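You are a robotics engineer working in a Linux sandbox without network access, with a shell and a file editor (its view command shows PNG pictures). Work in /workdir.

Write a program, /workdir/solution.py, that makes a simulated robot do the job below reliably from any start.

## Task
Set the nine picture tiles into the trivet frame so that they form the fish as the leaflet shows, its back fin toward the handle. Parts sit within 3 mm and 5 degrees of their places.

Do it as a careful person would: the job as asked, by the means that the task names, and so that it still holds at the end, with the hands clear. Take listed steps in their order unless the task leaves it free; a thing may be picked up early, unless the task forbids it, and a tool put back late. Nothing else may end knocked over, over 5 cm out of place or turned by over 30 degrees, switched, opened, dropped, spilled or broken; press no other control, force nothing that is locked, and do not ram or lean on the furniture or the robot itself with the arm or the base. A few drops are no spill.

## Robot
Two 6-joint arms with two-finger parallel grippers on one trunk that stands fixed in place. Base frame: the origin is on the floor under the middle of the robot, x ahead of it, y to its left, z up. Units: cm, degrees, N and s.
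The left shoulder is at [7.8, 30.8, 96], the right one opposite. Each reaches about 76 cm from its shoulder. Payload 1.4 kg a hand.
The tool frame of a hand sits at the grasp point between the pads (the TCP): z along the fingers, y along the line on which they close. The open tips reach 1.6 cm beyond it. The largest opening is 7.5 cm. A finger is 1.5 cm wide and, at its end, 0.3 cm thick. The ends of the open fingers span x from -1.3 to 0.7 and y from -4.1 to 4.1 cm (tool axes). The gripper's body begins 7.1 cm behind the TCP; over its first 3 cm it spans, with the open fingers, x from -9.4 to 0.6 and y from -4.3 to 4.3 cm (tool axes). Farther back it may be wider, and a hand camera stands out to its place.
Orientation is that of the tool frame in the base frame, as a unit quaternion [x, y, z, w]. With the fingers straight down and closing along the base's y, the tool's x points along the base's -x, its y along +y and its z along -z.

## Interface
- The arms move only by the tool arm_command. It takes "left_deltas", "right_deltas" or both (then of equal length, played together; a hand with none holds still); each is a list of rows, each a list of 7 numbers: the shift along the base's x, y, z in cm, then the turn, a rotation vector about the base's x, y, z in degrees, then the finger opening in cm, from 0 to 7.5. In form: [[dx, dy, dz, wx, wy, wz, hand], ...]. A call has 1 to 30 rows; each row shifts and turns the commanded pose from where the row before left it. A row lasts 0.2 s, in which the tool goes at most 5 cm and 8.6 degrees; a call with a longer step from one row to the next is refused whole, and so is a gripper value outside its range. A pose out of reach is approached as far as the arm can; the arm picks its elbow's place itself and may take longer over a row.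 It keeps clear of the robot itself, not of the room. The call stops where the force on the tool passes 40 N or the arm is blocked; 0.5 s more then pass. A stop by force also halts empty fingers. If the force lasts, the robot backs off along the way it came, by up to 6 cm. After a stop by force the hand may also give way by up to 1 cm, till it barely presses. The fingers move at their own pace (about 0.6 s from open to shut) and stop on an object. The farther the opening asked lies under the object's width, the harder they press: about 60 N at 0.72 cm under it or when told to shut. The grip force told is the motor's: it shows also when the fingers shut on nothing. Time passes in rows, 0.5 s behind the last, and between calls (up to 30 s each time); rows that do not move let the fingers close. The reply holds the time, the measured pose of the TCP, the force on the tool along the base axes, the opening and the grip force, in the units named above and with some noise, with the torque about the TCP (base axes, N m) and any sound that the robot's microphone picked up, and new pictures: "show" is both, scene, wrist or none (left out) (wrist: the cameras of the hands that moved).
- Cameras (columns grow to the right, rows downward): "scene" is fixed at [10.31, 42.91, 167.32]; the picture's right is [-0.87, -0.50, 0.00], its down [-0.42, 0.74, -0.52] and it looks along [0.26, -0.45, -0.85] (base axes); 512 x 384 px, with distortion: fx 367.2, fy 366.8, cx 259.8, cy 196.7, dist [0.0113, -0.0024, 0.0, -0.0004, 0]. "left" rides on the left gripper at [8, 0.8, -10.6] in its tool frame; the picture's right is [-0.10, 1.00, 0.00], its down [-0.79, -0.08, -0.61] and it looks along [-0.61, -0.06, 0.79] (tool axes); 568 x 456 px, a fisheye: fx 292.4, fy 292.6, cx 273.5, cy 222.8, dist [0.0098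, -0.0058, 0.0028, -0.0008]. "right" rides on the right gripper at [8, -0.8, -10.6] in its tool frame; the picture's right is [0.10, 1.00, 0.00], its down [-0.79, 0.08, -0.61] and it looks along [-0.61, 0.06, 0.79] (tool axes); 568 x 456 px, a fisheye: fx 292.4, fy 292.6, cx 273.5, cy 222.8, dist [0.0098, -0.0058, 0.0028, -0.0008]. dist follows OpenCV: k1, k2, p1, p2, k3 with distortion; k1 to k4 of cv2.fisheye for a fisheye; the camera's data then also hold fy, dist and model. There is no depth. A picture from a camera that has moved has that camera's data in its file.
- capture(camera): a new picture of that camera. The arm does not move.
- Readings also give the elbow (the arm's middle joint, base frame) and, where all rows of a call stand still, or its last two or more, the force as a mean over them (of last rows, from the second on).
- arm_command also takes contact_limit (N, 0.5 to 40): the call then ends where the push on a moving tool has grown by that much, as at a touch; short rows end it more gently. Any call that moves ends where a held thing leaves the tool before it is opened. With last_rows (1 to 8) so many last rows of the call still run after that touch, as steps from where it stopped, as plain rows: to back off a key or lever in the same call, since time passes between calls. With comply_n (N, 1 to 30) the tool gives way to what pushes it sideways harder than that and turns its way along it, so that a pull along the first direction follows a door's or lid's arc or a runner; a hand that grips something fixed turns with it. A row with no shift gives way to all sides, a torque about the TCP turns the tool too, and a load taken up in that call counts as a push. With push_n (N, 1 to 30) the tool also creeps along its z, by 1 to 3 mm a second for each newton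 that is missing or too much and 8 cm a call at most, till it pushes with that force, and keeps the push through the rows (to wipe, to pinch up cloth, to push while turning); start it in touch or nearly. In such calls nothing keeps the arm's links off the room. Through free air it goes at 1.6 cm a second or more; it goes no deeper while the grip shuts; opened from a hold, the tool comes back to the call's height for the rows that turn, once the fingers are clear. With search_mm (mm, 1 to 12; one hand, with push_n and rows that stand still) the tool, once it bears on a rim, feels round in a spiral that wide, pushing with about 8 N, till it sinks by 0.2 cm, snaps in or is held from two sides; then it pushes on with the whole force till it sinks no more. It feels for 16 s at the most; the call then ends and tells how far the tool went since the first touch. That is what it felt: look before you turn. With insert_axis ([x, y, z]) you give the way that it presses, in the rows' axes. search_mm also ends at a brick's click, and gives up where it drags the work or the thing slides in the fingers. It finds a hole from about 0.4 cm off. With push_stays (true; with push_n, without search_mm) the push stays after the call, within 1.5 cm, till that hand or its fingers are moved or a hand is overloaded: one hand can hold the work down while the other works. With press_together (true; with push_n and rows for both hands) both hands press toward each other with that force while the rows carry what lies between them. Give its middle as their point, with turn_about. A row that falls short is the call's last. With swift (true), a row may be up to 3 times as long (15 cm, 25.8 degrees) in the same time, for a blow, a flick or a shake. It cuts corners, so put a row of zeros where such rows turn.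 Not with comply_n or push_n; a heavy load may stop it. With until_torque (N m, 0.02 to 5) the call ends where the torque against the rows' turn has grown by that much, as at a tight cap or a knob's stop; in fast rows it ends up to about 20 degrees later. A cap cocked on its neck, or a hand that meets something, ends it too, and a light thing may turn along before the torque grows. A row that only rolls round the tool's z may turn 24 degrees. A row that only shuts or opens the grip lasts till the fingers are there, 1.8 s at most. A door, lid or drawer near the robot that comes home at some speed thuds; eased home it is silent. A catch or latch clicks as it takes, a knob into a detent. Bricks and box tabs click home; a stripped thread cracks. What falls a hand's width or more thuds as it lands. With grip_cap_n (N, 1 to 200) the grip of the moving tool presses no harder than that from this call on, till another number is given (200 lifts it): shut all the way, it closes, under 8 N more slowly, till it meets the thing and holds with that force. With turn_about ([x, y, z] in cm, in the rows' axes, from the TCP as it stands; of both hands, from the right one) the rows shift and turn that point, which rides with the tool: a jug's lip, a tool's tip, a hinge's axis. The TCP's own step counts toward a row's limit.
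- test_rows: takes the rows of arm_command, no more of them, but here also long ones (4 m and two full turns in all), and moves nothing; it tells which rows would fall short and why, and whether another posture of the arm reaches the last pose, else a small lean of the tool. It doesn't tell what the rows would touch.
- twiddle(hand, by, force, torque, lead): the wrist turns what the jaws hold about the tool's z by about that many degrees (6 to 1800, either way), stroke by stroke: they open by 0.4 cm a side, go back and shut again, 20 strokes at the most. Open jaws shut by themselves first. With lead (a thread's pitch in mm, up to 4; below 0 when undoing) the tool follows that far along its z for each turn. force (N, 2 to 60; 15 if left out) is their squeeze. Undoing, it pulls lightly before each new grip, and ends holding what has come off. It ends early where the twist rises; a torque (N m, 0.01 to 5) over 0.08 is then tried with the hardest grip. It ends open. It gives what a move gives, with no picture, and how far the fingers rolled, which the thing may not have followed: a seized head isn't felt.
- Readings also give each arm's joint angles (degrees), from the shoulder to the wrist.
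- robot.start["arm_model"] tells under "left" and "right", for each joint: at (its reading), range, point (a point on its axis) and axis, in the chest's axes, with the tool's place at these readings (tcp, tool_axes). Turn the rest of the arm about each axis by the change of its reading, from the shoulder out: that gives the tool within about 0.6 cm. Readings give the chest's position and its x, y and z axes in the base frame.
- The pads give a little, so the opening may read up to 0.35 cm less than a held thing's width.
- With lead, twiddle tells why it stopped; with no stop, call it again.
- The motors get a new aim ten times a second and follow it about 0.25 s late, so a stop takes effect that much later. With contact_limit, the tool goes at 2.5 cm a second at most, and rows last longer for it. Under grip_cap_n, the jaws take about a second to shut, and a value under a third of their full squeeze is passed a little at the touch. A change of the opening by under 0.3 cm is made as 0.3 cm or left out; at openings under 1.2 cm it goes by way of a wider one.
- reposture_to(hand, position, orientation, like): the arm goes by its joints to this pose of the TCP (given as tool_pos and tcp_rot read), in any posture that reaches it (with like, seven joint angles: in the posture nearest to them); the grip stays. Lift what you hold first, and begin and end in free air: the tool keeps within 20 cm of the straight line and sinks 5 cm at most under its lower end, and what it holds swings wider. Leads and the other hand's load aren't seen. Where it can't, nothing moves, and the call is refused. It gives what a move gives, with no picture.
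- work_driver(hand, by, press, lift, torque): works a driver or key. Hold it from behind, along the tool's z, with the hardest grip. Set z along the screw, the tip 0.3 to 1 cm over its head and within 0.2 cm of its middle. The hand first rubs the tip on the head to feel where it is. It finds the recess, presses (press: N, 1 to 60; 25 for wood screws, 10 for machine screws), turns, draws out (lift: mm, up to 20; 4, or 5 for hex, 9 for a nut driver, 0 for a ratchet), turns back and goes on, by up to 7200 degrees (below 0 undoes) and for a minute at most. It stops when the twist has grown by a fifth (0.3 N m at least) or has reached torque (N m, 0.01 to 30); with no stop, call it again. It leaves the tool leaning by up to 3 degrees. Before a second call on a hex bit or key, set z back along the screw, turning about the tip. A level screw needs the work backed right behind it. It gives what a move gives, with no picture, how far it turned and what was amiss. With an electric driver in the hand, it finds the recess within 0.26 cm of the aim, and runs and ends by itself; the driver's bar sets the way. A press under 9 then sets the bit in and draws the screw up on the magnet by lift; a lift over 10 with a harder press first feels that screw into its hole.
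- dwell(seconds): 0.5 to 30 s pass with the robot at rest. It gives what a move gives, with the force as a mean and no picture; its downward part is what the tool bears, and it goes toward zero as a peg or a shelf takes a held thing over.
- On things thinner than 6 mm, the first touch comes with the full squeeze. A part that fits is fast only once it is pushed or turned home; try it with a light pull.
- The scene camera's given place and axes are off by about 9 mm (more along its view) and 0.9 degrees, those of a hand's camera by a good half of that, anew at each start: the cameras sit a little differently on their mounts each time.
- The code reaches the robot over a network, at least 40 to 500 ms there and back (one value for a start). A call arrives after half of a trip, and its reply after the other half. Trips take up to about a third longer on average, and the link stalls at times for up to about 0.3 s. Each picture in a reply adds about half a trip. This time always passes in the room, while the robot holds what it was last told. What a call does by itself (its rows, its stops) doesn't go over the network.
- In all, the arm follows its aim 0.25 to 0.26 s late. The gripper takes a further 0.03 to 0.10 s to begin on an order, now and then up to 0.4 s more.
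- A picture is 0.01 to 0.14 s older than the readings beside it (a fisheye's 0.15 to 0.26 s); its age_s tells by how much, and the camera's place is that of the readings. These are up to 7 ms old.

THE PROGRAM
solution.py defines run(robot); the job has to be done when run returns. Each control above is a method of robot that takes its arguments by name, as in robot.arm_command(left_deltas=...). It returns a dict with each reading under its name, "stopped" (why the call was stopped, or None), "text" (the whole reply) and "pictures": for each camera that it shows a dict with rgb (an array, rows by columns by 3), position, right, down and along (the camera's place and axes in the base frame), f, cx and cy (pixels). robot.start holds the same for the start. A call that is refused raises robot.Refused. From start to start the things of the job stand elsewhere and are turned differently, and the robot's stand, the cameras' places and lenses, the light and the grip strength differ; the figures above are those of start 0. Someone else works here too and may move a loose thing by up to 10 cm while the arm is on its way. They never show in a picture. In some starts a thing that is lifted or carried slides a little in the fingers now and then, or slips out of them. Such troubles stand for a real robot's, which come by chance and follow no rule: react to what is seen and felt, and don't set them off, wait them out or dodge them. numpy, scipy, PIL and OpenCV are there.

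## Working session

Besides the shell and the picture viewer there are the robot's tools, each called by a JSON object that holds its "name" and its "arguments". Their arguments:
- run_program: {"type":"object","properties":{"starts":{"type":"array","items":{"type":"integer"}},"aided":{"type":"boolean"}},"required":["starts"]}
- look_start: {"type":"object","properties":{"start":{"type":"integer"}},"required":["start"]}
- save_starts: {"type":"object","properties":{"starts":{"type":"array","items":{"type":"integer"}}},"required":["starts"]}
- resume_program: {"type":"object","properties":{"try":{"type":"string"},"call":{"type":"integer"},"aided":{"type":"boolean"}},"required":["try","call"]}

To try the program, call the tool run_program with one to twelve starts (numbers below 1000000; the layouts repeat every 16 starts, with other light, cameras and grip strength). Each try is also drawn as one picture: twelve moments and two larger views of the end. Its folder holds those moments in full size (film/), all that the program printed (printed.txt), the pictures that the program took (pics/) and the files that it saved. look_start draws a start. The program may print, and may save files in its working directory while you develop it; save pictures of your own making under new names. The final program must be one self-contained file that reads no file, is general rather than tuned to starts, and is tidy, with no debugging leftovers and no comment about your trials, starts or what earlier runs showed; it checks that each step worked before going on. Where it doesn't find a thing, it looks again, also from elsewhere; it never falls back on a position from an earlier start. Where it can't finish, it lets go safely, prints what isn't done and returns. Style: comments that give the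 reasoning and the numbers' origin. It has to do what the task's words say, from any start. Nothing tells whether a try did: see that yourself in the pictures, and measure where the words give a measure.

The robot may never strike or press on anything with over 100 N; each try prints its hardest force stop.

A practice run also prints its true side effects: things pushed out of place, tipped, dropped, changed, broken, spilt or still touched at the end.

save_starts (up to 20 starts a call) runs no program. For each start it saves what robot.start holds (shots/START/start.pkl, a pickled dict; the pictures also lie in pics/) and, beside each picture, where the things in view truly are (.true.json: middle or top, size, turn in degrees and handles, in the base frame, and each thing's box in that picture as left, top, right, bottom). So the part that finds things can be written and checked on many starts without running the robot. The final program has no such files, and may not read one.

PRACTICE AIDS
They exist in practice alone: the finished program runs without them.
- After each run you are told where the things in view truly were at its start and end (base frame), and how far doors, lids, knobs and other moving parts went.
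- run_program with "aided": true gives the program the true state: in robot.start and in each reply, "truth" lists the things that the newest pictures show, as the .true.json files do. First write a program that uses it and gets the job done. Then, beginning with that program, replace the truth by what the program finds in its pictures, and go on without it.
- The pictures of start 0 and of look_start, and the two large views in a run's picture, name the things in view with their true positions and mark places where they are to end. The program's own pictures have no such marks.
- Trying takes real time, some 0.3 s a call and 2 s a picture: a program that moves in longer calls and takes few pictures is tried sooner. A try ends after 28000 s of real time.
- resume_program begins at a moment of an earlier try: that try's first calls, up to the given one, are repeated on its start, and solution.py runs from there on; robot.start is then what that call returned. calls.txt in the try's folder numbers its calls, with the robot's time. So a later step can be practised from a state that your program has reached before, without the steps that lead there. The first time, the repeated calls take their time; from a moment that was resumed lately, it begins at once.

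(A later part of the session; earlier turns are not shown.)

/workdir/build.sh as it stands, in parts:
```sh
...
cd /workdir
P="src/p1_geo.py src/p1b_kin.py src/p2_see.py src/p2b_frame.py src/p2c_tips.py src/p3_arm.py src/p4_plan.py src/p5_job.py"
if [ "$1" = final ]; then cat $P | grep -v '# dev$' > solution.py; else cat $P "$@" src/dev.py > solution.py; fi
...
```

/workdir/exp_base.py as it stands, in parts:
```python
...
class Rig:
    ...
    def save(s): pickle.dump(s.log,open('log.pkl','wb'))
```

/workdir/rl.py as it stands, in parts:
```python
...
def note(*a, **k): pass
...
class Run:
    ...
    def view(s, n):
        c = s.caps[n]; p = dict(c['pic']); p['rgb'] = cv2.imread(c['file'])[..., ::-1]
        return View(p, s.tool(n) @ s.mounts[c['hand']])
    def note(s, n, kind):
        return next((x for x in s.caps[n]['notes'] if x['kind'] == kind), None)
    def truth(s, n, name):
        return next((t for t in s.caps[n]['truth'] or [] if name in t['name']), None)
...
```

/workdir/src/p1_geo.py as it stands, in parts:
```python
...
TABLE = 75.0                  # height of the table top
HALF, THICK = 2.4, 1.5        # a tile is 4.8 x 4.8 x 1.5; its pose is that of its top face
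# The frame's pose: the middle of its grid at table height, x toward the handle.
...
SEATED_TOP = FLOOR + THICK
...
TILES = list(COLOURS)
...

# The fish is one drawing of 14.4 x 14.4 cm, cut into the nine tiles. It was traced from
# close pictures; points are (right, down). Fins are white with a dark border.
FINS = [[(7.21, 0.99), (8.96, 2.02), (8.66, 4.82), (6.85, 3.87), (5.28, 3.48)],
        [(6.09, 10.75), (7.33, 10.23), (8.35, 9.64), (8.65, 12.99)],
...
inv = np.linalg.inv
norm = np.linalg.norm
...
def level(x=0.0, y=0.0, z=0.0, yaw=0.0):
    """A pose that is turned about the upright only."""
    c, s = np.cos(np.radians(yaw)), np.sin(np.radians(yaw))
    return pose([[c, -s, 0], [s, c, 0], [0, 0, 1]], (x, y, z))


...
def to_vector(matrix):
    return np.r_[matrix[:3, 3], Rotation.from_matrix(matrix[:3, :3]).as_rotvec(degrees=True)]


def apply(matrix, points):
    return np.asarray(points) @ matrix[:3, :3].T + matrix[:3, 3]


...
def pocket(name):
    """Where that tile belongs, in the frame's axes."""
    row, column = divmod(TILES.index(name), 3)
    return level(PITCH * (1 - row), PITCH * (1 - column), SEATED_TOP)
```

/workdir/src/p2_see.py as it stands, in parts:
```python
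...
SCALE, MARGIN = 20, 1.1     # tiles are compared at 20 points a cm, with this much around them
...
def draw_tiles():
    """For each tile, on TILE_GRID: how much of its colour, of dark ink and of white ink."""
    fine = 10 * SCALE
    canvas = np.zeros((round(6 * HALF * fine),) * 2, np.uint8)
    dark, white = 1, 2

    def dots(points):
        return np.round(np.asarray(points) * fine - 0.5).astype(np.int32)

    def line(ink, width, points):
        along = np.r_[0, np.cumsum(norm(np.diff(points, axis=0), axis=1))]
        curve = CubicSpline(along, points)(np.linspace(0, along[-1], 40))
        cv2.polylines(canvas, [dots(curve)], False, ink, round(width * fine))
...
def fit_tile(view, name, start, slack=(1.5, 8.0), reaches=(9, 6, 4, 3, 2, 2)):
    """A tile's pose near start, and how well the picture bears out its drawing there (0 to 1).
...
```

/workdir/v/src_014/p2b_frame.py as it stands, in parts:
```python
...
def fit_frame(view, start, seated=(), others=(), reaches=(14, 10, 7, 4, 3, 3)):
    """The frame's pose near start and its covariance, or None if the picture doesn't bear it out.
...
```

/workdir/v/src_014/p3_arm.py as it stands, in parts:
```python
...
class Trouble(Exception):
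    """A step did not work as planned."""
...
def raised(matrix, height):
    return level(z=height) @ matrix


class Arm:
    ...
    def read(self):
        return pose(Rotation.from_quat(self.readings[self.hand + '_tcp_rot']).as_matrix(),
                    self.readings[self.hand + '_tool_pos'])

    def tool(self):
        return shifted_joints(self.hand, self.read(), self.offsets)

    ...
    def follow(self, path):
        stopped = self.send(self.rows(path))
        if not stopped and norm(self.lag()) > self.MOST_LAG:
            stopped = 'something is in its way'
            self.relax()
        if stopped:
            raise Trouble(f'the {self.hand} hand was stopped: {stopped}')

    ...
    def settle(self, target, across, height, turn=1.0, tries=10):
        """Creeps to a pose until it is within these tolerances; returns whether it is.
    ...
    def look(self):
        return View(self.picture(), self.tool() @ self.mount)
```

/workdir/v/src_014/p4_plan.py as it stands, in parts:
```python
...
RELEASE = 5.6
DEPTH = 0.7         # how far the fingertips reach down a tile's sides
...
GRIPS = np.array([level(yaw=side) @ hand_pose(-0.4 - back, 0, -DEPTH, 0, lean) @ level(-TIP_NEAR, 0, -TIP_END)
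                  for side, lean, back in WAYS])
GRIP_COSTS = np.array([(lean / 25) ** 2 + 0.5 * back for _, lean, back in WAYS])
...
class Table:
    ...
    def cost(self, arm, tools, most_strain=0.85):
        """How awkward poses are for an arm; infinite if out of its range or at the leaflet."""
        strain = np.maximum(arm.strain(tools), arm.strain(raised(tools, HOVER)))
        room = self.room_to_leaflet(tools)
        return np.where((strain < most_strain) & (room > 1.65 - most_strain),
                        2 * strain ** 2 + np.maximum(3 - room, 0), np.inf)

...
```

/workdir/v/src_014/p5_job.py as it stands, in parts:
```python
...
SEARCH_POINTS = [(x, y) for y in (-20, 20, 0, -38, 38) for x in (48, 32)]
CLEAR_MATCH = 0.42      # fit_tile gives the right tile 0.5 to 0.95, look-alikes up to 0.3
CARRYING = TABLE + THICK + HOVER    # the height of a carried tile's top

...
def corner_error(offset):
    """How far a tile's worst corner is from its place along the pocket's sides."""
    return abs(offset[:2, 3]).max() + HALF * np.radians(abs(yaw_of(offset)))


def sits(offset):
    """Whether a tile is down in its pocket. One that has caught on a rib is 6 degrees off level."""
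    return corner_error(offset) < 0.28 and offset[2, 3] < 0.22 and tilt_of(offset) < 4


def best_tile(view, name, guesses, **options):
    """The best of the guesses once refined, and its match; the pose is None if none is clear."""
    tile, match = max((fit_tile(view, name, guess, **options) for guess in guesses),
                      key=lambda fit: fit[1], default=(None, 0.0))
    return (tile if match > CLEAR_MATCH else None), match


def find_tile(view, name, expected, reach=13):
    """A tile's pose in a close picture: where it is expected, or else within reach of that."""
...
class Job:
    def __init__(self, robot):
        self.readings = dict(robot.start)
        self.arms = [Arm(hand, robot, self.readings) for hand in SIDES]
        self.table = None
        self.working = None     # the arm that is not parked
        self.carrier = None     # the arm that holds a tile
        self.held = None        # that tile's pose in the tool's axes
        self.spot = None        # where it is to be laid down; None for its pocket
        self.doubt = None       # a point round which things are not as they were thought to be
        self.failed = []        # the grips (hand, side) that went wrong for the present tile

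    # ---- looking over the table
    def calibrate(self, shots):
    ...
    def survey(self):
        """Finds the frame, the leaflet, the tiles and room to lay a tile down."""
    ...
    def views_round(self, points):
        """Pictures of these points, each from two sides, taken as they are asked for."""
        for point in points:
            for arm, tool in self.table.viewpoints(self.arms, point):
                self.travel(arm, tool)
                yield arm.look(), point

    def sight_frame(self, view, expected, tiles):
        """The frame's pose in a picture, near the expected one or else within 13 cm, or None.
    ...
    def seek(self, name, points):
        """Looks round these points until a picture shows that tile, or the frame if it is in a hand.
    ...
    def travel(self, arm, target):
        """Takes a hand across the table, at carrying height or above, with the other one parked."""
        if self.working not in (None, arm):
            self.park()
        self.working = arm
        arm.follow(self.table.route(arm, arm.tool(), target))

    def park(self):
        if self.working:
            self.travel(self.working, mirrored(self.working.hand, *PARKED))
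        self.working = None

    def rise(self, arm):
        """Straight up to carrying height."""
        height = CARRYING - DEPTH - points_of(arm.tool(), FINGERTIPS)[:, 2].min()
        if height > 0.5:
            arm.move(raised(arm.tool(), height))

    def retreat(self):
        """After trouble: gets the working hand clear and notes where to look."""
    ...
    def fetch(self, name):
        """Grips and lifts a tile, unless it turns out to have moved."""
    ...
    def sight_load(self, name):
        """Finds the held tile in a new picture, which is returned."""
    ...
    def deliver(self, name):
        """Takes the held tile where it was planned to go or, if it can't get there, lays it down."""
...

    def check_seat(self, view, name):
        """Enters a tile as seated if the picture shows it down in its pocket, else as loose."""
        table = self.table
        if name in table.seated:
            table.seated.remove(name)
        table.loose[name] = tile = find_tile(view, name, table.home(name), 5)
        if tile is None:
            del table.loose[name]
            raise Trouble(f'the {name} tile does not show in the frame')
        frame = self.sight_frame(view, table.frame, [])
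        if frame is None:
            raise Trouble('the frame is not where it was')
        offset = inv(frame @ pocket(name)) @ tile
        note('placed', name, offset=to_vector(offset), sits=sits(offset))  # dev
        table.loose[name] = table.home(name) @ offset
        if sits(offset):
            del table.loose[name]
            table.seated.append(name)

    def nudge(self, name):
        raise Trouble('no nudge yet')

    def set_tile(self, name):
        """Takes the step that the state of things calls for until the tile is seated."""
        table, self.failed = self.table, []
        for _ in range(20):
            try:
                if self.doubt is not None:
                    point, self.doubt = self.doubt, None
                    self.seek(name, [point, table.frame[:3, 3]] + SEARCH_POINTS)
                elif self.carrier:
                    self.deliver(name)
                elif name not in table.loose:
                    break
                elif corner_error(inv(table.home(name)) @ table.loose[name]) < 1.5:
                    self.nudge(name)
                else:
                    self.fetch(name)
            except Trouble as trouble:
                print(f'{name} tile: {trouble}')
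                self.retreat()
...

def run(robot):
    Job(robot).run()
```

View /workdir/v/a.png

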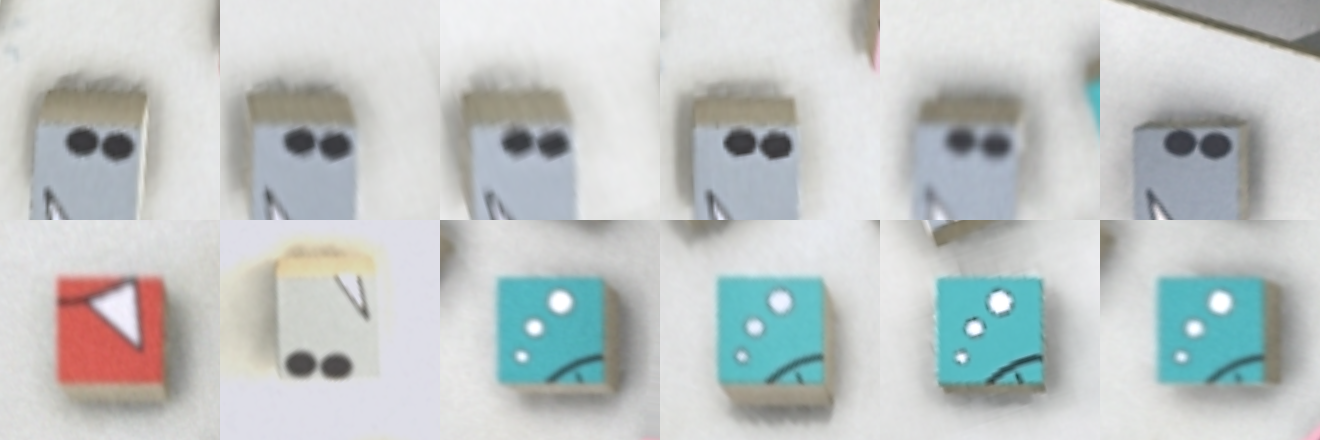

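```bash
cd /workdir && export OMP_NUM_THREADS=1 OPENBLAS_NUM_THREADS=1 && cat > t25.py <<'EOF'
# measured offsets (over, placed) against truth
from rl import *
import sys
E = {'over': [], 'placed': []}
for d in sys.argv[1:]:
    R = Run(d)
    for n in R.caps:
        for x in R.caps[n]['notes']:
            if x['kind'] in E and R.caps[n]['truth']:
                t, f = R.truth(n, x['name']), R.truth(n, 'frame')
                if not t or not f: continue
                F = level(*f['centre'][:2], TABLE, f['yaw'] + 90) @ level(-1.8)
                o = to_vector(inv(F @ pocket(x['name'])) @ level(*t['centre'][:2], t['centre'][2] + 0.79, t['yaw'] + 90))
                E[x['kind']].append(x['offset'] - o)
                if len(sys.argv) == 2 or abs((x['offset'] - o)[:2]).max() > 0.2: print(d[5:], n, x['kind'], x['name'], 'true', o[[0, 1, 2, 5]], t['tilt'], 'seen', x['offset'])
for k, e in E.items(): print(k, len(e), 'mean', np.mean(e, 0), 'std', np.std(e, 0), 'max', np.abs(e).max(0))
EOF
python t25.py runs/014_start1
```

```text
014_start1 34 over teal true [-0.02 -0.12  0.89  1.  ] 1 seen [-0.02  0.02  0.66 -0.35  0.22  0.2 ]
014_start1 37 placed teal true [-0.02 -0.02 -0.01  1.  ] 0 seen [-0.    0.07 -0.11  0.05 -0.39 -0.04]
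014_start1 58 over yellow true [-0.12  0.    0.99  0.  ] 0 seen [ 0.   -0.04  0.87  0.14 -0.12  0.13]
014_start1 61 placed yellow true [-0.02  0.1  -0.01  0.  ] 0 seen [-0.03  0.07 -0.03  0.04  0.21  0.18]
014_start1 81 over blue true [-0.02  0.22  0.99  1.  ] 0 seen [-0.04  0.02  0.79  0.07 -0.   -0.04]
014_start1 84 placed blue true [-0.02  0.02 -0.01  0.  ] 0 seen [-0.01 -0.17 -0.14 -0.18  0.16 -0.05]
014_start1 119 over pink true [-0.1  -0.02  1.09  0.  ] 2 seen [-0.06  0.14  0.93 -0.05 -0.15 -0.05]
014_start1 126 over pink true [ 0.1  -0.12  1.19  0.  ] 2 seen [ 0.07 -0.01  0.99  0.08  0.07 -0.12]
014_start1 129 placed pink true [ 0.    0.08 -0.01  0.  ] 0 seen [-0.03  0.17 -0.12 -1.56 -0.41 -0.19]
014_start1 151 over orange true [0.   0.2  0.89 0.  ] 1 seen [ 0.03  0.17  0.74 -0.1  -0.22 -0.02]
014_start1 158 over orange true [0.   0.1  1.19 0.  ] 0 seen [0.1  0.08 1.04 0.24 0.07 0.33]
014_start1 161 placed orange true [ 0.    0.   -0.01  0.  ] 0 seen [ 0.11 -0.   -0.17  0.02  0.1   0.29]
014_start1 180 over green true [-0.2  -0.08  1.09  1.  ] 1 seen [-0.11 -0.03  0.92  0.06  0.86  0.73]
014_start1 186 over green true [ 0.   -0.18  1.19  0.  ] 0 seen [ 0.07 -0.13  1.07  0.13  0.25 -0.45]
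014_start1 193 over green true [-0.2  -0.08  0.99  0.  ] 0 seen [-0.17 -0.01  0.86 -0.13 -0.08  0.13]
014_start1 197 over green true [-0.1   0.02  1.29  0.  ] 0 seen [0.01 0.07 1.04 0.43 0.1  0.24]
014_start1 200 placed green true [ 0.    0.02 -0.01  0.  ] 0 seen [ 0.08 -0.07  0.15 -1.94 -0.77 -0.81]
014_start1 221 over purple true [-0.08  0.08  0.69  0.  ] 0 seen [-0.05  0.13  0.56  0.1   0.3  -0.12]
014_start1 224 over purple true [ 0.02 -0.02  0.79  0.  ] 1 seen [ 0.03 -0.07  0.67  0.15 -0.39 -0.17]
014_start1 227 placed purple true [ 0.02 -0.02 -0.01  0.  ] 0 seen [ 0.1  -0.03 -0.21  0.19  0.07 -0.06]
014_start1 250 over red true [-0.08  0.    0.99  0.  ] 2 seen [-0.05 -0.06  0.84 -0.18  0.28 -0.19]
014_start1 253 placed red true [ 0.02  0.   -0.01  0.  ] 0 seen [ 0.09 -0.02 -0.12  0.84 -0.27 -0.09]
014_start1 318 over grey true [ 0.02 -0.08  1.39  1.  ] 0 seen [-0.04  0.05  1.28  0.61 -0.61  0.31]
014_start1 321 placed grey true [ 0.02 -0.08 -0.01  0.  ] 0 seen [-0.09  0.06  0.    0.47  0.78  0.39]
over 15 mean [ 0.04  0.03 -0.16  0.08  0.04 -0.21] std [0.05 0.09 0.04 0.23 0.33 0.38] max [0.12 0.2  0.25 0.61 0.86 1.04]
placed 9 mean [ 0.02 -0.   -0.07 -0.23 -0.06 -0.16] std [0.07 0.09 0.1  0.86 0.43 0.45] max [0.11 0.19 0.2  1.94 0.78 1.04]
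```

```bash
cd /workdir && export OMP_NUM_THREADS=1 OPENBLAS_NUM_THREADS=1 && cat > t26.py <<'EOF'
# apparent distance ratio of seated tiles against the frame fit
from rl import *
import sys
rows = []
for d in sys.argv[1:]:
    R = Run(d)
    for n in R.caps:
        f = R.note(n, 'frame')
        if not f or f['fit'] is None or not f['seated']: continue
        v = R.view(n); fit = fit_frame(v, f['fit'], f['seated'], f['others'], (4, 3, 3))
        if fit is None: continue
        F = fit[0]; eye = apply(inv(F), v.camera[:3, 3])
        for name in f['seated']:
            t, m = fit_tile(v, name, F @ pocket(name), reaches=(4, 3, 2, 2))
            if m < 0.55: continue
            shown, found, agree = fit_tile.dbg
            if agree.mean() < 0.8: continue
            p = (inv(F) @ t)[:3, 3]; k = (p[2] - eye[2]) / (SEATED_TOP - eye[2]); q = eye + (p - eye) / k - pocket(name)[:3, 3]
            rows.append((int(d[5:8]), R.caps[n]['hand'] == 'left', TILES.index(name), n, len(f['seated']), norm(p - eye), 100 * (k - 1), *q[:2]))
rows = np.array(rows); np.save('v/scale.npy', rows)
for col, title in ((0, 'run'), (1, 'left'), (2, 'tile'), (4, 'seated')):
    for k in np.unique(rows[:, col]):
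        r = rows[rows[:, col] == k]; print(title, int(k), len(r), 'dist %.1f' % r[:, 5].mean(), 'ratio %.2f +- %.2f' % (r[:, 6].mean(), r[:, 6].std()), 'xy', r[:, 7:].mean(0), r[:, 7:].std(0))
print(np.polyfit(rows[:, 5], rows[:, 6], 1))
EOF
python t26.py runs/014_start1
```

```text
run 14 141 dist 21.0 ratio 1.32 +- 1.03 xy [-0.01  0.03] [0.05 0.05]
left 0 104 dist 22.7 ratio 1.24 +- 1.10 xy [-0.02  0.03] [0.06 0.05]
left 1 37 dist 16.4 ratio 1.56 +- 0.77 xy [-0.01  0.05] [0.03 0.04]
tile 0 13 dist 18.0 ratio 1.81 +- 1.01 xy [-0.03  0.07] [0.02 0.03]
tile 1 20 dist 19.4 ratio 0.95 +- 0.28 xy [-0.07  0.07] [0.02 0.02]
tile 2 26 dist 22.8 ratio 0.59 +- 1.82 xy [-0.02  0.01] [0.04 0.06]
tile 3 28 dist 20.5 ratio 1.78 +- 0.68 xy [-0.02  0.06] [0.06 0.03]
tile 4 15 dist 21.9 ratio 1.39 +- 0.16 xy [ 0.04 -0.03] [0.02 0.03]
tile 5 12 dist 24.9 ratio 1.31 +- 0.49 xy [-0.02  0.05] [0.01 0.02]
tile 6 13 dist 18.8 ratio 1.84 +- 0.25 xy [-0.02 -0.  ] [0.04 0.02]
tile 7 14 dist 21.9 ratio 1.32 +- 0.39 xy [0.05 0.03] [0.02 0.05]
seated 1 3 dist 16.4 ratio 2.69 +- 1.32 xy [-0.04  0.03] [0.01 0.02]
seated 2 4 dist 11.3 ratio 0.90 +- 0.10 xy [-0.04  0.07] [0.   0.01]
seated 3 9 dist 15.5 ratio 1.58 +- 0.46 xy [-0.06  0.08] [0.03 0.  ]
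seated 4 6 dist 17.0 ratio 2.29 +- 0.63 xy [-0.04  0.07] [0.01 0.01]
seated 5 19 dist 19.8 ratio 1.90 +- 1.13 xy [ 0.05 -0.05] [0.02 0.04]
seated 6 10 dist 21.6 ratio 1.47 +- 0.37 xy [-0.02  0.04] [0.03 0.02]
seated 7 24 dist 17.2 ratio 1.34 +- 0.41 xy [0.   0.04] [0.03 0.04]
seated 8 66 dist 24.7 ratio 0.97 +- 1.12 xy [-0.03  0.04] [0.06 0.04]
[-0.08  3.08]
```

```bash
cd /workdir && export OMP_NUM_THREADS=1 OPENBLAS_NUM_THREADS=1 && python - <<'EOF'
s = open('src/p1_geo.py').read()
s = s.replace("HALF, THICK = 2.4, 1.5        # a tile is 4.8 x 4.8 x 1.5; its pose is that of its top face", "HALF, THICK = 2.375, 1.5      # a tile is 4.75 wide and 1.5 thick; its pose is that of its top face")
s = s.replace("""# The fish is one drawing of 14.4 x 14.4 cm, cut into the nine tiles. It was traced from
# close pictures; points are (right, down). Fins are white with a dark border.
""", """# The fish is one square drawing, cut into the nine tiles. It was traced from close pictures,
# on a canvas of this size; points are (right, down). Fins are white with a dark border.
CANVAS = 14.4
""")
open('src/p1_geo.py', 'w').write(s)
s = open('src/p2_see.py').read()
s = s.replace("""    fine = 10 * SCALE
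    canvas = np.zeros((round(6 * HALF * fine),) * 2, np.uint8)
""", """    canvas = np.zeros((round(6 * HALF * 10 * SCALE),) * 2, np.uint8)
    fine = len(canvas) / CANVAS
""")
open('src/p2_see.py', 'w').write(s)

s = open('src/p5_job.py').read()
s = s.replace("CLEAR_MATCH = 0.42      # fit_tile gives the right tile 0.5 to 0.95, look-alikes up to 0.3", "CLEAR_MATCH = 0.45      # fit_tile gives the right tile 0.5 to 0.95, look-alikes up to 0.4")
a = s.index("def sits(offset)"); b = s.index("def best_tile")
s = s[:a] + '''def sits(offset, eye):
    """Whether a tile is down in its pocket; offset and the camera's place are in the pocket's axes.

    One that has caught on a rib has a corner 0.3 to 0.5 cm too high. Depth is seen to about 1% of
    the distance, so the tile is also judged by where its corners show in the plane it should lie in.
    """
    places = np.array([(x, y, 0) for x in (-HALF, HALF) for y in (-HALF, HALF)])
    corners = apply(offset, places)
    in_plane = eye + (corners - eye) * eye[2] / (eye[2] - corners[:, 2:])
    sits.dbg = corners[:, 2].max(), abs(in_plane - places).max(), norm(eye)  # dev
    return corners[:, 2].max() < 0.014 * norm(eye) and abs(in_plane - places).max() < 0.28


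''' + s[b:]
a = s.index("    def check_seat"); b = s.index("def run(robot)")
s = s[:a] + '''    def check_seat(self, view, name):
        """Enters a tile as seated if the picture shows it down in its pocket, else as loose.

        Returns the pocket's pose and the tile's, as seen.
        """
        table = self.table
        if name in table.seated:
            table.seated.remove(name)
        table.loose.pop(name, None)
        tile = find_tile(view, name, table.home(name), 5)
        if tile is None:
            raise Trouble(f'the {name} tile does not show in the frame')
        frame = self.sight_frame(view, table.frame, [tile])
        if frame is None:
            raise Trouble('the frame is not where it was')
        home = frame @ pocket(name)
        if sits(inv(home) @ tile, apply(inv(home), view.camera[:3, 3])):
            table.seated.append(name)
        else:
            table.loose[name] = table.home(name) @ inv(home) @ tile
        note('placed', name, offset=to_vector(inv(home) @ tile), sits=name in table.seated, why=np.array(sits.dbg))  # dev
        return home, tile

    def nudge(self, name):
        """Presses the fingertips on a tile that has caught on a rib, and drags it into its pocket."""
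        table = self.table
        touches = level(z=DEPTH) @ GRIPS
        costs = np.array([table.cost(arm, table.home(name) @ touches) + GRIP_COSTS for arm in self.arms])
        arm, way = np.unravel_index(costs.argmin(), costs.shape)
        arm, touch = self.arms[arm], touches[way]
        arm.opening = HALF
        self.travel(arm, raised(table.home(name) @ touch, CARRYING - TABLE - SEATED_TOP))
        home, tile = self.check_seat(arm.look(), name)
        if name in table.seated or corner_error(inv(home) @ tile) > NUDGE_REACH:
            return
        self.nudges += 1
        x, y, z, _, _, yaw = to_vector(inv(home) @ tile)
        # The soft arm presses with about 5 N when aimed 0.9 cm too deep, and trails in the drag.
        # So the aim passes the place, further each time; the pocket then holds the tile.
        beyond = 0.4 * self.nudges / max(np.hypot(x, y), 0.2)
        stops = [level(x, y, -0.9, yaw), level(-beyond * x, -beyond * y, -0.9, -0.4 * yaw), level(z=-0.9)]
        arm.settle(home @ level(x, y, z + 0.8, yaw) @ touch, 0.3, 0.3, 2.0)
        arm.follow([home @ stop @ touch for stop in stops for _ in range(3)] + [home @ level(z=1.5) @ touch])
        self.rise(arm)
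        self.check_seat(arm.look(), name)

    def set_tile(self, name):
        """Takes the step that the state of things calls for until the tile is seated."""
        table, self.failed, self.nudges = self.table, [], 0
        for _ in range(20):
            try:
                if name in table.seated:
                    return
                if self.doubt is not None or not (self.carrier or name in table.loose):
                    points = [self.doubt] if self.doubt is not None else []
                    self.doubt = None
                    self.seek(name, points + [table.frame[:3, 3]] + SEARCH_POINTS)
                elif self.carrier:
                    self.deliver(name)
                elif corner_error(inv(table.home(name)) @ table.loose[name]) < NUDGE_REACH and self.nudges < 4:
                    self.nudge(name)
                else:
                    self.fetch(name)
            except Trouble as trouble:
                print(f'{name} tile: {trouble}')
                self.retreat()
        raise Trouble(f'the {name} tile could not be set')

    def inspect(self):
        """Looks at the whole picture; a tile that doesn't show in its pocket counts as seated no more."""
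        for view, _ in self.views_round([self.table.frame[:3, 3]]):
            for name in TILES:
                try:
                    self.check_seat(view, name)
                except Trouble as trouble:
                    print(trouble)
            return

    def run(self):
        self.survey()
        for name in TILES:
            self.set_tile(name)
        self.inspect()
        for name in TILES:
            self.set_tile(name)
        self.park()


''' + s[b:]
s = s.replace("""        self.failed = []        # the grips (hand, side) that went wrong for the present tile
""", """        self.failed = []        # the grips (hand, side) that went wrong for the present tile
        self.nudges = 0         # how often it has been nudged
""")
s = s.replace("CARRYING = TABLE", "NUDGE_REACH = 2.0       # a tile that is further off its pocket is picked up again\nCARRYING = TABLE")
open('src/p5_job.py', 'w').write(s)
EOF
cat > src/x_offset.py <<'EOF'

# dev: let go off the mark
OFF = {'teal': (0.2, 0, 0), 'yellow': (0, 0.3, 0), 'blue': (-0.35, 0, 0), 'pink': (0, 0, 8), 'orange': (0, -0.22, 0), 'green': (-0.3, -0.3, 0), 'purple': (0.6, 0, 0), 'red': (-0.5, 0.4, -10), 'grey': (0, -0.3, 3)}
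_let_go = Job.let_go
def let_go(self, name, opening):
    if opening == RELEASE and name in OFF:
        x, y, yaw = OFF.pop(name); arm = self.carrier
        t = arm.tool() @ self.held
        arm.settle(level(z=0.9 if max(x, y) > 0.25 or abs(yaw) > 5 else 0) @ t @ level(x, y, 0, yaw) @ inv(self.held), 0.05, 0.3, 0.7)
        v = self.sight_load(name); f = self.sight_frame(v, self.table.frame, [arm.tool() @ self.held])
        if f is not None: note('over', name, offset=to_vector(inv(f @ pocket(name)) @ arm.tool() @ self.held), height=-1)
    _let_go(self, name, opening)
Job.let_go = let_go
EOF
python t26.py runs/014_start1 | head -3; python t24.py runs/014_start1 | tail -4; ./build.sh src/x_offset.py
```

```text
run 14 143 dist 20.9 ratio 0.26 +- 1.04 xy [-0.01  0.04] [0.05 0.05]
left 0 107 dist 22.4 ratio 0.16 +- 1.10 xy [-0.01  0.04] [0.06 0.05]
left 1 36 dist 16.3 ratio 0.53 +- 0.79 xy [-0.01  0.05] [0.03 0.04]
purple 8 old min/med 0.71 0.83 new 0.87 0.90 at 224.0 captured 1.00
red 7 old min/med 0.79 0.93 new 0.91 0.95 at 243.0 captured 1.00
grey 19 old min/med 0.19 0.48 new 0.80 0.85 at 318.0 captured 0.92
false [0.11 0.11 0.12 0.12 0.25] time 25
1386 solution.py
```

{"name": "run_program", "arguments": {"starts": [2], "aided": true}}

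```text
start 2: the program ran to its end; ended at 393 s after 334 calls; force stops 0; side effects: none; picture: runs/015_start2/film.png
truly, at the start (base frame, cm): teal picture tile middle [36.4, -32.8, 75.7], turned -48.0 degrees; yellow picture tile middle [65.5, 15.7, 75.7], turned -31.0 degrees; blue picture tile middle [51.2, 10.5, 75.7], turned -151.0 degrees; pink picture tile middle [44.9, -23.4, 75.7], turned 65.0 degrees; orange picture tile middle [40.5, 15.9, 75.7], turned 45.0 degrees; green picture tile middle [56.6, -23.0, 75.7], turned 79.0 degrees; purple picture tile middle [32.1, -7.3, 75.7], turned 159.0 degrees; red picture tile middle [56.2, 31.1, 75.7], turned 50.0 degrees; grey picture tile middle [53.6, -37.9, 75.7], turned -87.0 degrees; mould yoke middle [41.5, 47.0, 77.3], turned 0.0 degrees; mould yoke middle [48.0, 47.0, 77.3], turned 0.0 degrees; clamp bar middle [34.0, 65.0, 75.8], turned -90.0 degrees; plaster mould half middle [57.1, 47.0, 80.2], turned 90.0 degrees
truly, at the end (base frame, cm): teal picture tile middle [51.3, -2.8, 76.7], turned -90.0 degrees; yellow picture tile middle [51.3, -8.0, 76.7], turned -90.0 degrees; blue picture tile middle [51.2, -13.2, 76.7], turned -89.0 degrees; pink picture tile middle [46.1, -2.8, 76.7], turned -90.0 degrees; orange picture tile middle [46.0, -8.3, 77.0], turned -91.0 degrees; green picture tile middle [56.6, -23.0, 75.7], turned 79.0 degrees; purple picture tile middle [32.1, -7.3, 75.7], turned 159.0 degrees; red picture tile middle [56.2, 31.1, 75.7], turned 50.0 degrees; grey picture tile middle [53.6, -37.9, 75.7], turned -87.0 degrees; trivet frame middle [47.8, -8.0, 75.8], turned -90.0 degrees; mould yoke middle [41.5, 47.0, 77.3], turned 0.0 degrees;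 mould yoke middle [48.0, 47.0, 77.3], turned 0.0 degrees; leaflet middle [75.0, -14.1, 88.3], turned -77.0 degrees; plaster mould half middle [57.1, 47.0, 80.2], turned 90.0 degrees; clamp bar middle [34.0, 65.0, 75.8], turned -90.0 degrees
truly, parts that move: spares box back clip turns from 0 (shut) to 120 (open) degrees: 0 at the start, 0 to 0 on the way, 0 at the end
orange tile: the orange tile does not show in the frame
orange tile: no hand can take the orange tile to its place
orange tile: the right hand was stopped: something is in its way
orange tile: the right hand was stopped: something is in its way
orange tile: the right hand was stopped: something is in its way
orange tile: the right hand was stopped: something is in its way
orange tile: the right hand was stopped: something is in its way
orange tile: the right hand was stopped: something is in its way
Traceback (most recent call last):
  File "solution.py", line 1384, in run
    try: _run(Spy(robot))
         ~~~~^^^^^^^^^^^^
  File "solution.py", line 1350, in run
    Job(robot).run()
    ~~~~~~~~~~~~~~^^
  File "solution.py", line 1342, in run
    self.set_tile(name)
    ~~~~~~~~~~~~~^^^^^^
  File "solution.py", line 1327, in set_tile
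    raise Trouble(f'the {name} tile could not be set')
<run_path>.Trouble: the orange tile could not be set
```

```bash
cd /workdir && export OMP_NUM_THREADS=1 OPENBLAS_NUM_THREADS=1; cat runs/015_start2/printed.txt | head -12; python t25.py runs/015_start2; python show.py runs/015_start2 14 600 | grep -E 'plan|placed' | cut -c1-170 | head -50
```

```text
orange tile: the orange tile does not show in the frame
orange tile: no hand can take the orange tile to its place
orange tile: the right hand was stopped: something is in its way
orange tile: the right hand was stopped: something is in its way
orange tile: the right hand was stopped: something is in its way
orange tile: the right hand was stopped: something is in its way
orange tile: the right hand was stopped: something is in its way
orange tile: the right hand was stopped: something is in its way
Traceback (most recent call last):
  File "solution.py", line 1384, in run
    try: _run(Spy(robot))
         ~~~~^^^^^^^^^^^^
015_start2 31 over teal true [-0.12 -0.02  0.79  0.  ] 0 seen [-0.1  -0.02  0.68 -0.26  0.16 -0.07]
015_start2 34 over teal true [ 0.08 -0.02  0.79  0.  ] 0 seen [ 0.08  0.    0.66 -0.2   0.13 -0.11]
015_start2 37 placed teal true [-0.02 -0.02 -0.01  0.  ] 0 seen [-0.07  0.01  0.04 -0.37  0.68  0.37]
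015_start2 68 over yellow true [-0.12 -0.3   1.09  1.  ] 0 seen [-0.06 -0.21  1.07 -0.24 -0.04  0.16]
015_start2 72 over yellow true [-0.22 -0.3   0.69  0.  ] 0 seen [-0.15 -0.17  0.69  0.01  0.4   0.17]
015_start2 76 over yellow true [-0.02 -0.2   0.79  0.  ] 0 seen [-0.    0.    0.75  0.04  0.07 -0.46]
015_start2 87 over yellow true [0.08 0.3  1.69 0.  ] 0 seen [ 0.12  0.37  1.68 -0.7  -0.19 -0.44]
015_start2 90 placed yellow true [-0.02 -0.1  -0.01  0.  ] 0 seen [-0.05  0.03 -0.01 -1.12 -0.1   0.24]
015_start2 111 over blue true [-0.02  0.12  0.89  0.  ] 1 seen [ 0.03 -0.08  0.83 -0.52 -0.01 -0.66]
015_start2 122 over blue true [-0.32  0.22  0.89  0.  ] 1 seen [-0.27 -0.11  0.86 -0.73 -0.14 -0.69]
015_start2 125 placed blue true [-0.02  0.02 -0.01  1.  ] 0 seen [ 0.05 -0.04 -0.13  1.04  0.89  1.75]
015_start2 127 placed blue true [-0.02  0.02 -0.01  1.  ] 0 seen [-0.    0.02 -0.01  0.07  0.98  1.02]
015_start2 169 over pink true [-0.1  -0.12  0.89  0.  ] 1 seen [ 0.04 -0.07  0.75 -0.02  0.14 -0.2 ]
015_start2 174 over pink true [-0.1  -0.02  1.69  7.  ] 1 seen [ 0.02  0.03  1.56 -0.05 -0.22  7.51]
015_start2 177 placed pink true [ 0.1  -0.02 -0.01  0.  ] 0 seen [ 0.2   0.03 -0.15  0.17 -0.49  0.02]
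015_start2 198 over orange true [ 0.   -0.1   1.29  0.  ] 1 seen [ 0.19 -0.    1.25  0.01  0.27 -0.16]
015_start2 205 over orange true [-0.1  -0.2   1.29  0.  ] 1 seen [ 0.05 -0.07  1.2   0.19 -0.19  0.04]
015_start2 214 over orange true [-0.1  -0.5   1.29  0.  ] 1 seen [-0.01 -0.38  1.18  0.31 -0.36 -0.44]
015_start2 223 placed orange true [ 0.   -0.3   0.29 -1.  ] 6 seen [-0.03 -0.19  0.2  -6.19 -1.02 -1.35]
015_start2 228 placed orange true [ 0.   -0.3   0.29 -1.  ] 6 seen [-0.05 -0.13  0.21 -6.3  -1.12 -1.36]
015_start2 230 placed orange true [ 0.   -0.3   0.29 -1.  ] 6 seen [-0.03 -0.17  0.2  -6.16 -0.9  -1.34]
015_start2 235 placed orange true [ 0.   -0.3   0.29 -1.  ] 6 seen [-0.04 -0.15  0.21 -6.15 -0.85 -1.15]
015_start2 237 placed orange true [ 0.   -0.3   0.29 -1.  ] 6 seen [-0.03 -0.17  0.22 -6.18 -1.16 -1.31]
015_start2 242 placed orange true [ 0.   -0.3   0.29 -1.  ] 6 seen [-0.04 -0.11  0.18 -5.92 -1.2  -0.99]
015_start2 244 placed orange true [ 0.   -0.3   0.29 -1.  ] 6 seen [-0.01 -0.16  0.19 -6.07 -1.04 -1.03]
015_start2 249 placed orange true [ 0.   -0.3   0.29 -1.  ] 6 seen [-0.04 -0.09  0.18 -6.1  -1.2  -0.86]
over 13 mean [ 0.08  0.03 -0.07 -0.17  0.   -0.26] std [0.06 0.14 0.05 0.31 0.21 0.36] max [0.19 0.33 0.14 0.73 0.4  0.84]
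placed 13 mean [-0.01  0.11 -0.07 -3.79 -0.5   0.  ] std [0.04 0.08 0.05 3.   0.8  0.31] max [0.1  0.21 0.14 6.3  1.2  0.75]
    plan teal hand=right way=(0, 25, 0.0) spot=None
    placed teal offset=[-0.07  0.01  0.04 -0.37  0.68  0.37] sits=True why=[ 0.09  0.09 14.76]
    plan yellow hand=left way=(270, 45, 0.0) spot=None
    placed yellow offset=[-0.05  0.03 -0.01 -1.12 -0.1   0.24] sits=True why=[ 0.04  0.15 14.81]
    plan blue hand=right way=(90, 40, 0.0) spot=None
    placed blue offset=[ 0.05 -0.04 -0.13  1.04  0.89  1.75] sits=False why=[-0.05  0.32 14.97]
    placed blue offset=[-0.    0.02 -0.01  0.07  0.98  1.02] sits=True why=[ 0.04  0.1  15.76]
    plan pink hand=right way=(270, 0, 0.0) spot=[ 47.52 -23.78  76.5    0.  ]
    plan pink hand=right way=(270, 0, 0.0) spot=[ 38.52 -23.78  76.5    0.  ]
    plan pink hand=right way=(0, 20, 0.0) spot=None
    placed pink offset=[ 0.2   0.03 -0.15  0.17 -0.49  0.02] sits=True why=[-0.12  0.07 15.48]
    plan orange hand=left way=(270, 35, 0.0) spot=None
    placed orange offset=[-0.03 -0.19  0.2  -6.19 -1.02 -1.35] sits=False why=[ 0.5   0.26 16.41]
    placed orange offset=[-0.05 -0.13  0.21 -6.3  -1.12 -1.36] sits=False why=[ 0.52  0.2  15.84]
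    placed orange offset=[-0.03 -0.17  0.2  -6.16 -0.9  -1.34] sits=False why=[ 0.49  0.25 16.29]
    placed orange offset=[-0.04 -0.15  0.21 -6.15 -0.85 -1.15] sits=False why=[ 0.5   0.22 15.83]
    placed orange offset=[-0.03 -0.17  0.22 -6.18 -1.16 -1.31] sits=False why=[ 0.53  0.23 16.21]
    placed orange offset=[-0.04 -0.11  0.18 -5.92 -1.2  -0.99] sits=False why=[ 0.48  0.19 15.8 ]
    placed orange offset=[-0.01 -0.16  0.19 -6.07 -1.04 -1.03] sits=False why=[ 0.48  0.23 16.19]
    placed orange offset=[-0.04 -0.09  0.18 -6.1  -1.2  -0.86] sits=False why=[ 0.49  0.18 15.84]
    plan orange hand=right way=(90, 10, 0.0) spot=None
    plan orange hand=right way=(90, 10, 1.2) spot=None
    plan orange hand=right way=(90, 10, 1.2) spot=None
    plan orange hand=right way=(90, 10, 1.2) spot=None
    plan orange hand=right way=(90, 10, 0.0) spot=None
    plan orange hand=right way=(90, 10, 0.0) spot=None
```

```bash
cd /workdir && export OMP_NUM_THREADS=1 OPENBLAS_NUM_THREADS=1 && python show.py runs/015_start2 214 262 | grep -v 'frame  ' | cut -c1-170; python - <<'EOF'
from rl import *
R = Run('runs/015_start2'); print(list(R.caps))
ns = [n for n in R.caps if n >= 217][:1] + [122, 72, 223]
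cv2.imwrite('v/a.png', np.vstack([np.hstack([canvas(R.view(n), 1.4)[:450] for n in ns[k:k+2]]) for k in (0, 2)]))
EOF
```

```text
214 capture left cpu25.8
    tile orange match=0.74 tile=[48.11 -7.64 79.32  1.84] expected=[48.12 -7.64 79.32  2.39]
    over orange offset=[-0.01 -0.38  1.18  0.31 -0.36 -0.44] height=-1
215 l t241.7 2 [0. 0. 0. 0. 0. 0.] 5.6 -> [46.48 -8.74 79.49] op 5.59 0.1 F [-1.4  0.8 -0.7] 
216 l t242.5 1 [ 0.02 -0.01  1.93  0.    0.   -0.  ] 5.6 -> [46.5  -8.57 80.59] op 5.59 0.0 F [ 2.  -1.5 -1.7] 
217 capture left cpu26.0
    tile orange match=0.13 tile=None expected=[48.19 -7.33 77.5   2.26]
218 l t244.2 1 [ 0.01 -0.01  0.8  -0.    0.    0.  ] 5.6 -> [46.53 -8.78 81.52] op 5.59 0.1 F [-1.  0. -1.] 
219 l t248.1 16 [-19.42  46.51  12.26  22.44  22.54  88.02] 5.6 -> [27.2  37.61 94.38] op 5.59 0.1 F [-0.6 -0.7 -1.4] 
220 r t250.8 10 [ 15.72  26.62  -3.47   0.95 -29.68  20.34] 5.6 -> [ 40.31 -10.75  91.15] op 5.62 0.1 F [2.6 1.  0.5] 
221 capture right cpu26.5
    tile grey match=0.1 tile=None expected=[48.13 -6.76 76.5   0.  ]
    tile red match=0.02 tile=None expected=[48.13 -6.76 76.5   0.  ]
    tile orange match=0.86 tile=[48.02 -7.37 78.38  0.49] expected=[48.13 -6.76 76.5   0.  ]
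    tile purple match=0.0 tile=None expected=[48.13 -6.76 76.5   0.  ]
    tile green match=0.7 tile=[ 59.31 -21.8   76.83 172.45] expected=[48.13 -6.76 76.5   0.  ]
222 r t256.8 12 [ 5.93  1.47 -9.26 -8.07 14.94 71.73] 2.375 -> [46.44 -9.41 81.98] op 2.39 0.1 F [ 3.3  2.2 -0.3] 
223 capture right cpu29.1
    tile orange match=0.96 tile=[48.35 -7.21 78.28  0.53] expected=[48.31 -7.06 77.5   1.47]
    placed orange offset=[-0.03 -0.19  0.2  -6.19 -1.02 -1.35] sits=False why=[ 0.5   0.26 16.41]
224 r t258.1 1 [-0.17 -0.04 -1.72 -0.01  0.41 -0.54] 2.375 -> [46.3  -9.4  80.41] op 2.39 0.1 F [-0.1  0.6  0.3] 
225 r t259.0 1 [-0.04 -0.04 -0.31 -0.    0.22 -0.34] 2.375 -> [46.23 -9.42 80.14] op 2.39 0.1 F [0.7 0.5 0.1] 
226 r t261.7 10 [0.06 0.14 0.32 0.11 0.37 0.86] 2.375 -> [45.94 -9.54 79.71] op 2.39 0.1 F [-1.8 -1.3 -1.5] 
227 r t262.6 1 [ 0.03  0.02  1.63  0.   -0.   -0.  ] 2.375 -> [46.13 -9.49 81.31] op 2.39 0.0 F [ 3.2  1.4 -1.2] 
228 capture right cpu29.3
    tile orange match=0.81 tile=[48.34 -7.15 78.33  0.35] expected=[48.37 -7.   77.5   1.83]
    placed orange offset=[-0.05 -0.13  0.21 -6.3  -1.12 -1.36] sits=False why=[ 0.52  0.2  15.84]
229 r t264.0 1 [ 0.17  0.27  0.58  0.38 -0.98  0.47] 2.375 -> [46.33 -9.22 81.93] op 2.39 0.1 F [-2.7 -1.3 -0.7] 
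230 capture right cpu29.5
    tile orange match=0.96 tile=[48.31 -7.11 78.27  0.62] expected=[48.36 -7.   77.5   1.65]
    placed orange offset=[-0.03 -0.17  0.2  -6.16 -0.9  -1.34] sits=False why=[ 0.49  0.25 16.29]
231 r t265.3 1 [-0.11 -0.12 -1.67  0.19 -0.02 -0.9 ] 2.375 -> [46.46 -9.15 80.95] op 2.39 0.0 F [ 4.4  2.2 -0.8] 
232 r t266.2 1 [-0.18 -0.15 -0.72 -0.32  0.62 -0.36] 2.375 -> [46.18 -9.32 80.17] op 2.39 0.1 F [-1.8 -0.9  0.4] 
233 r t268.9 10 [ 0.07  0.12  0.29 -0.18  0.09  1.11] 2.375 -> [45.88 -9.45 79.74] op 2.39 0.1 F [ 1.4 -0.4 -1.6] 
234 r t269.9 1 [ 0.03  0.02  1.55 -0.    0.    0.  ] 2.375 -> [46.14 -9.3  81.34] op 2.39 0.1 F [-4.7 -2.6 -0.6] 
235 capture right cpu29.7
    tile orange match=0.89 tile=[48.33 -7.15 78.26  0.56] expected=[48.33 -6.92 77.5   1.91]
    placed orange offset=[-0.04 -0.15  0.21 -6.15 -0.85 -1.15] sits=False why=[ 0.5   0.22 15.83]
236 r t271.2 1 [ 0.14  0.1   0.55  0.45 -0.56  0.19] 2.375 -> [46.23 -9.16 81.89] op 2.39 0.1 F [ 1.8  0.7 -0.3] 
237 capture right cpu29.8
    tile orange match=0.97 tile=[48.32 -7.12 78.3   0.48] expected=[48.35 -6.97 77.5   1.67]
    placed orange offset=[-0.03 -0.17  0.22 -6.18 -1.16 -1.31] sits=False why=[ 0.53  0.23 16.21]
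238 r t272.6 1 [-0.01 -0.17 -1.59  0.42  0.06 -1.25] 2.375 -> [46.48 -9.05 81.12] op 2.39 0.0 F [5.6 2.8 0.7] 
239 r t273.5 1 [-0.2  -0.24 -0.85 -0.74  0.74 -0.48] 2.375 -> [46.19 -9.31 80.12] op 2.39 0.0 F [-7.6 -1.8  0.4] 
240 r t276.1 10 [ 0.07  0.11  0.36 -0.08 -0.16  0.97] 2.375 -> [45.88 -9.51 79.71] op 2.39 0.1 F [-4.  -2.5 -0.4] 
241 r t277.1 1 [ 0.03  0.02  1.6  -0.    0.    0.  ] 2.375 -> [46.09 -9.41 81.35] op 2.39 0.0 F [-4.  -1.3 -0.1] 
242 capture right cpu30.1
    tile orange match=0.89 tile=[48.4  -7.26 78.23  0.56] expected=[48.33 -6.92 77.5   1.73]
    placed orange offset=[-0.04 -0.11  0.18 -5.92 -1.2  -0.99] sits=False why=[ 0.48  0.19 15.8 ]
243 r t278.4 1 [ 0.24  0.07  0.54  0.15 -0.74  0.51] 2.375 -> [46.28 -9.29 81.84] op 2.39 0.1 F [-3.1 -1.9 -1.7] 
244 capture right cpu30.2
    tile orange match=0.98 tile=[48.39 -7.23 78.24  0.7 ] expected=[48.41 -7.13 77.5   1.5 ]
    placed orange offset=[-0.01 -0.16  0.19 -6.07 -1.04 -1.03] sits=False why=[ 0.48  0.23 16.19]
245 r t279.7 1 [-0.   -0.15 -1.61  0.25  0.02 -0.71] 2.375 -> [46.54 -9.31 81.1 ] op 2.39 0.2 F [4.4 2.4 0.1] 
246 r t280.7 1 [-0.2  -0.12 -0.89 -0.23  0.77 -0.51] 2.375 -> [46.32 -9.43 80.21] op 2.39 0.1 F [-3.2 -2.8  1. ] 
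247 r t283.4 10 [-0.01  0.11  0.24 -0.05  0.37  1.04] 2.375 -> [46.02 -9.62 79.73] op 2.39 0.0 F [-1.3  0.4 -0.9] 
248 r t284.3 1 [ 0.03  0.02  1.59 -0.    0.   -0.  ] 2.375 -> [46.28 -9.55 81.33] op 2.39 0.1 F [ 3.3  2.3 -0.8] 
249 capture right cpu30.5
    tile orange match=0.81 tile=[48.42 -7.23 78.3   0.72] expected=[48.38 -7.05 77.5   1.68]
    placed orange offset=[-0.04 -0.09  0.18 -6.1  -1.2  -0.86] sits=False why=[ 0.49  0.18 15.84]
250 r t288.2 12 [ -5.56  -1.71   9.64   8.11 -16.14 -72.24] 2.375 -> [ 40.88 -10.99  91.28] op 2.39 0.0 F [-1.5 -1.4 -1.5] 
251 capture right cpu30.8
    tile grey match=0.13 tile=None expected=[48.37 -7.37 76.5   0.  ]
    tile red match=-0.01 tile=None expected=[48.37 -7.37 76.5   0.  ]
    tile orange match=0.88 tile=[48.04 -7.41 78.29  1.32] expected=[48.37 -7.37 76.5   0.  ]
    tile purple match=0.02 tile=None expected=[48.37 -7.37 76.5   0.  ]
    tile green match=0.75 tile=[ 59.19 -21.87  76.84 172.55] expected=[48.37 -7.37 76.5   0.  ]
    plan orange hand=right way=(90, 10, 0.0) spot=None
252 r t293.9 13 [  5.19   1.44  -8.15 -13.59  19.06  72.19] 6.3 -> [45.92 -9.61 83.39] op 6.31 0.1 F [-2.6 -1.7  0.3] 
253 capture right cpu33.0
    tile orange match=0.97 tile=[48.35 -7.14 78.21  1.08] expected=[48.04 -7.41 78.29  1.32]
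254 r t295.1 1 [ 0.35  0.25 -2.9  -0.07 -0.93  0.08] 6.3 -> [46.37 -9.25 80.68] op 6.31 0.0 F [3.6 3.  0.1] 
255 r t296.0 1 [-0.05 -0.06 -0.34  0.02  0.13 -0.11] 6.3 -> [46.21 -9.3  80.19] op 6.31 0.0 F [-5.4 -3.5 -1.3] 
256 capture right cpu33.1
    tile orange match=0.95 tile=[48.31 -7.1  78.2   0.8 ] expected=[48.35 -7.14 78.21  1.08]
257 r t297.2 1 [ 0.02 -0.01 -1.4  -0.01 -0.13 -0.23] 6.3 -> [46.33 -9.26 79.05] op 6.31 0.1 F [-0.6 -0.7  2.5] 
258 r t298.1 1 [-0.07 -0.04 -0.39  0.05 -0.06 -0.2 ] 6.3 -> [46.33 -9.31 79.06] op 6.31 0.1 F [1.2 0.3 4. ] 
259 r t299.0 1 [-0.07 -0.   -0.4  -0.06  0.18 -0.2 ] 6.3 -> [46.32 -9.32 79.03] op 6.31 0.1 F [-1.   0.4  5.2] 
260 r t299.9 1 [-0.06  0.   -0.38 -0.04  0.29  0.03] 6.3 -> [46.31 -9.27 78.99] op 6.31 0.2 F [-5.8 -2.8  5.5] 
261 r t300.8 1 [-0.05 -0.03 -0.35 -0.15  0.4   0.04] 6.3 -> [46.36 -9.35 79.01] op 6.31 0.1 F [-2.7 -1.5  6.1] 
262 r t301.7 1 [0.32 0.22 1.92 0.   0.   0.  ] 6.3 -> [46.47 -9.24 79.15] op 6.31 0.4 F [-2.7 -1.7  0.4] 
[2, 4, 6, 9, 11, 13, 16, 18, 21, 25, 27, 31, 34, 37, 40, 42, 48, 54, 58, 61, 68, 72, 76, 87, 90, 93, 96, 99, 103, 106, 111, 122, 125, 127, 129, 132, 135, 138, 141, 150, 153, 157, 161, 165, 169, 174, 177, 180, 182, 186, 190, 193, 198, 205, 214, 217, 221, 223, 228, 230, 235, 237, 242, 244, 249, 251, 253, 256, 265, 267, 270, 280, 282, 285, 295, 297, 300, 309, 311, 314, 322, 324, 327]
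```

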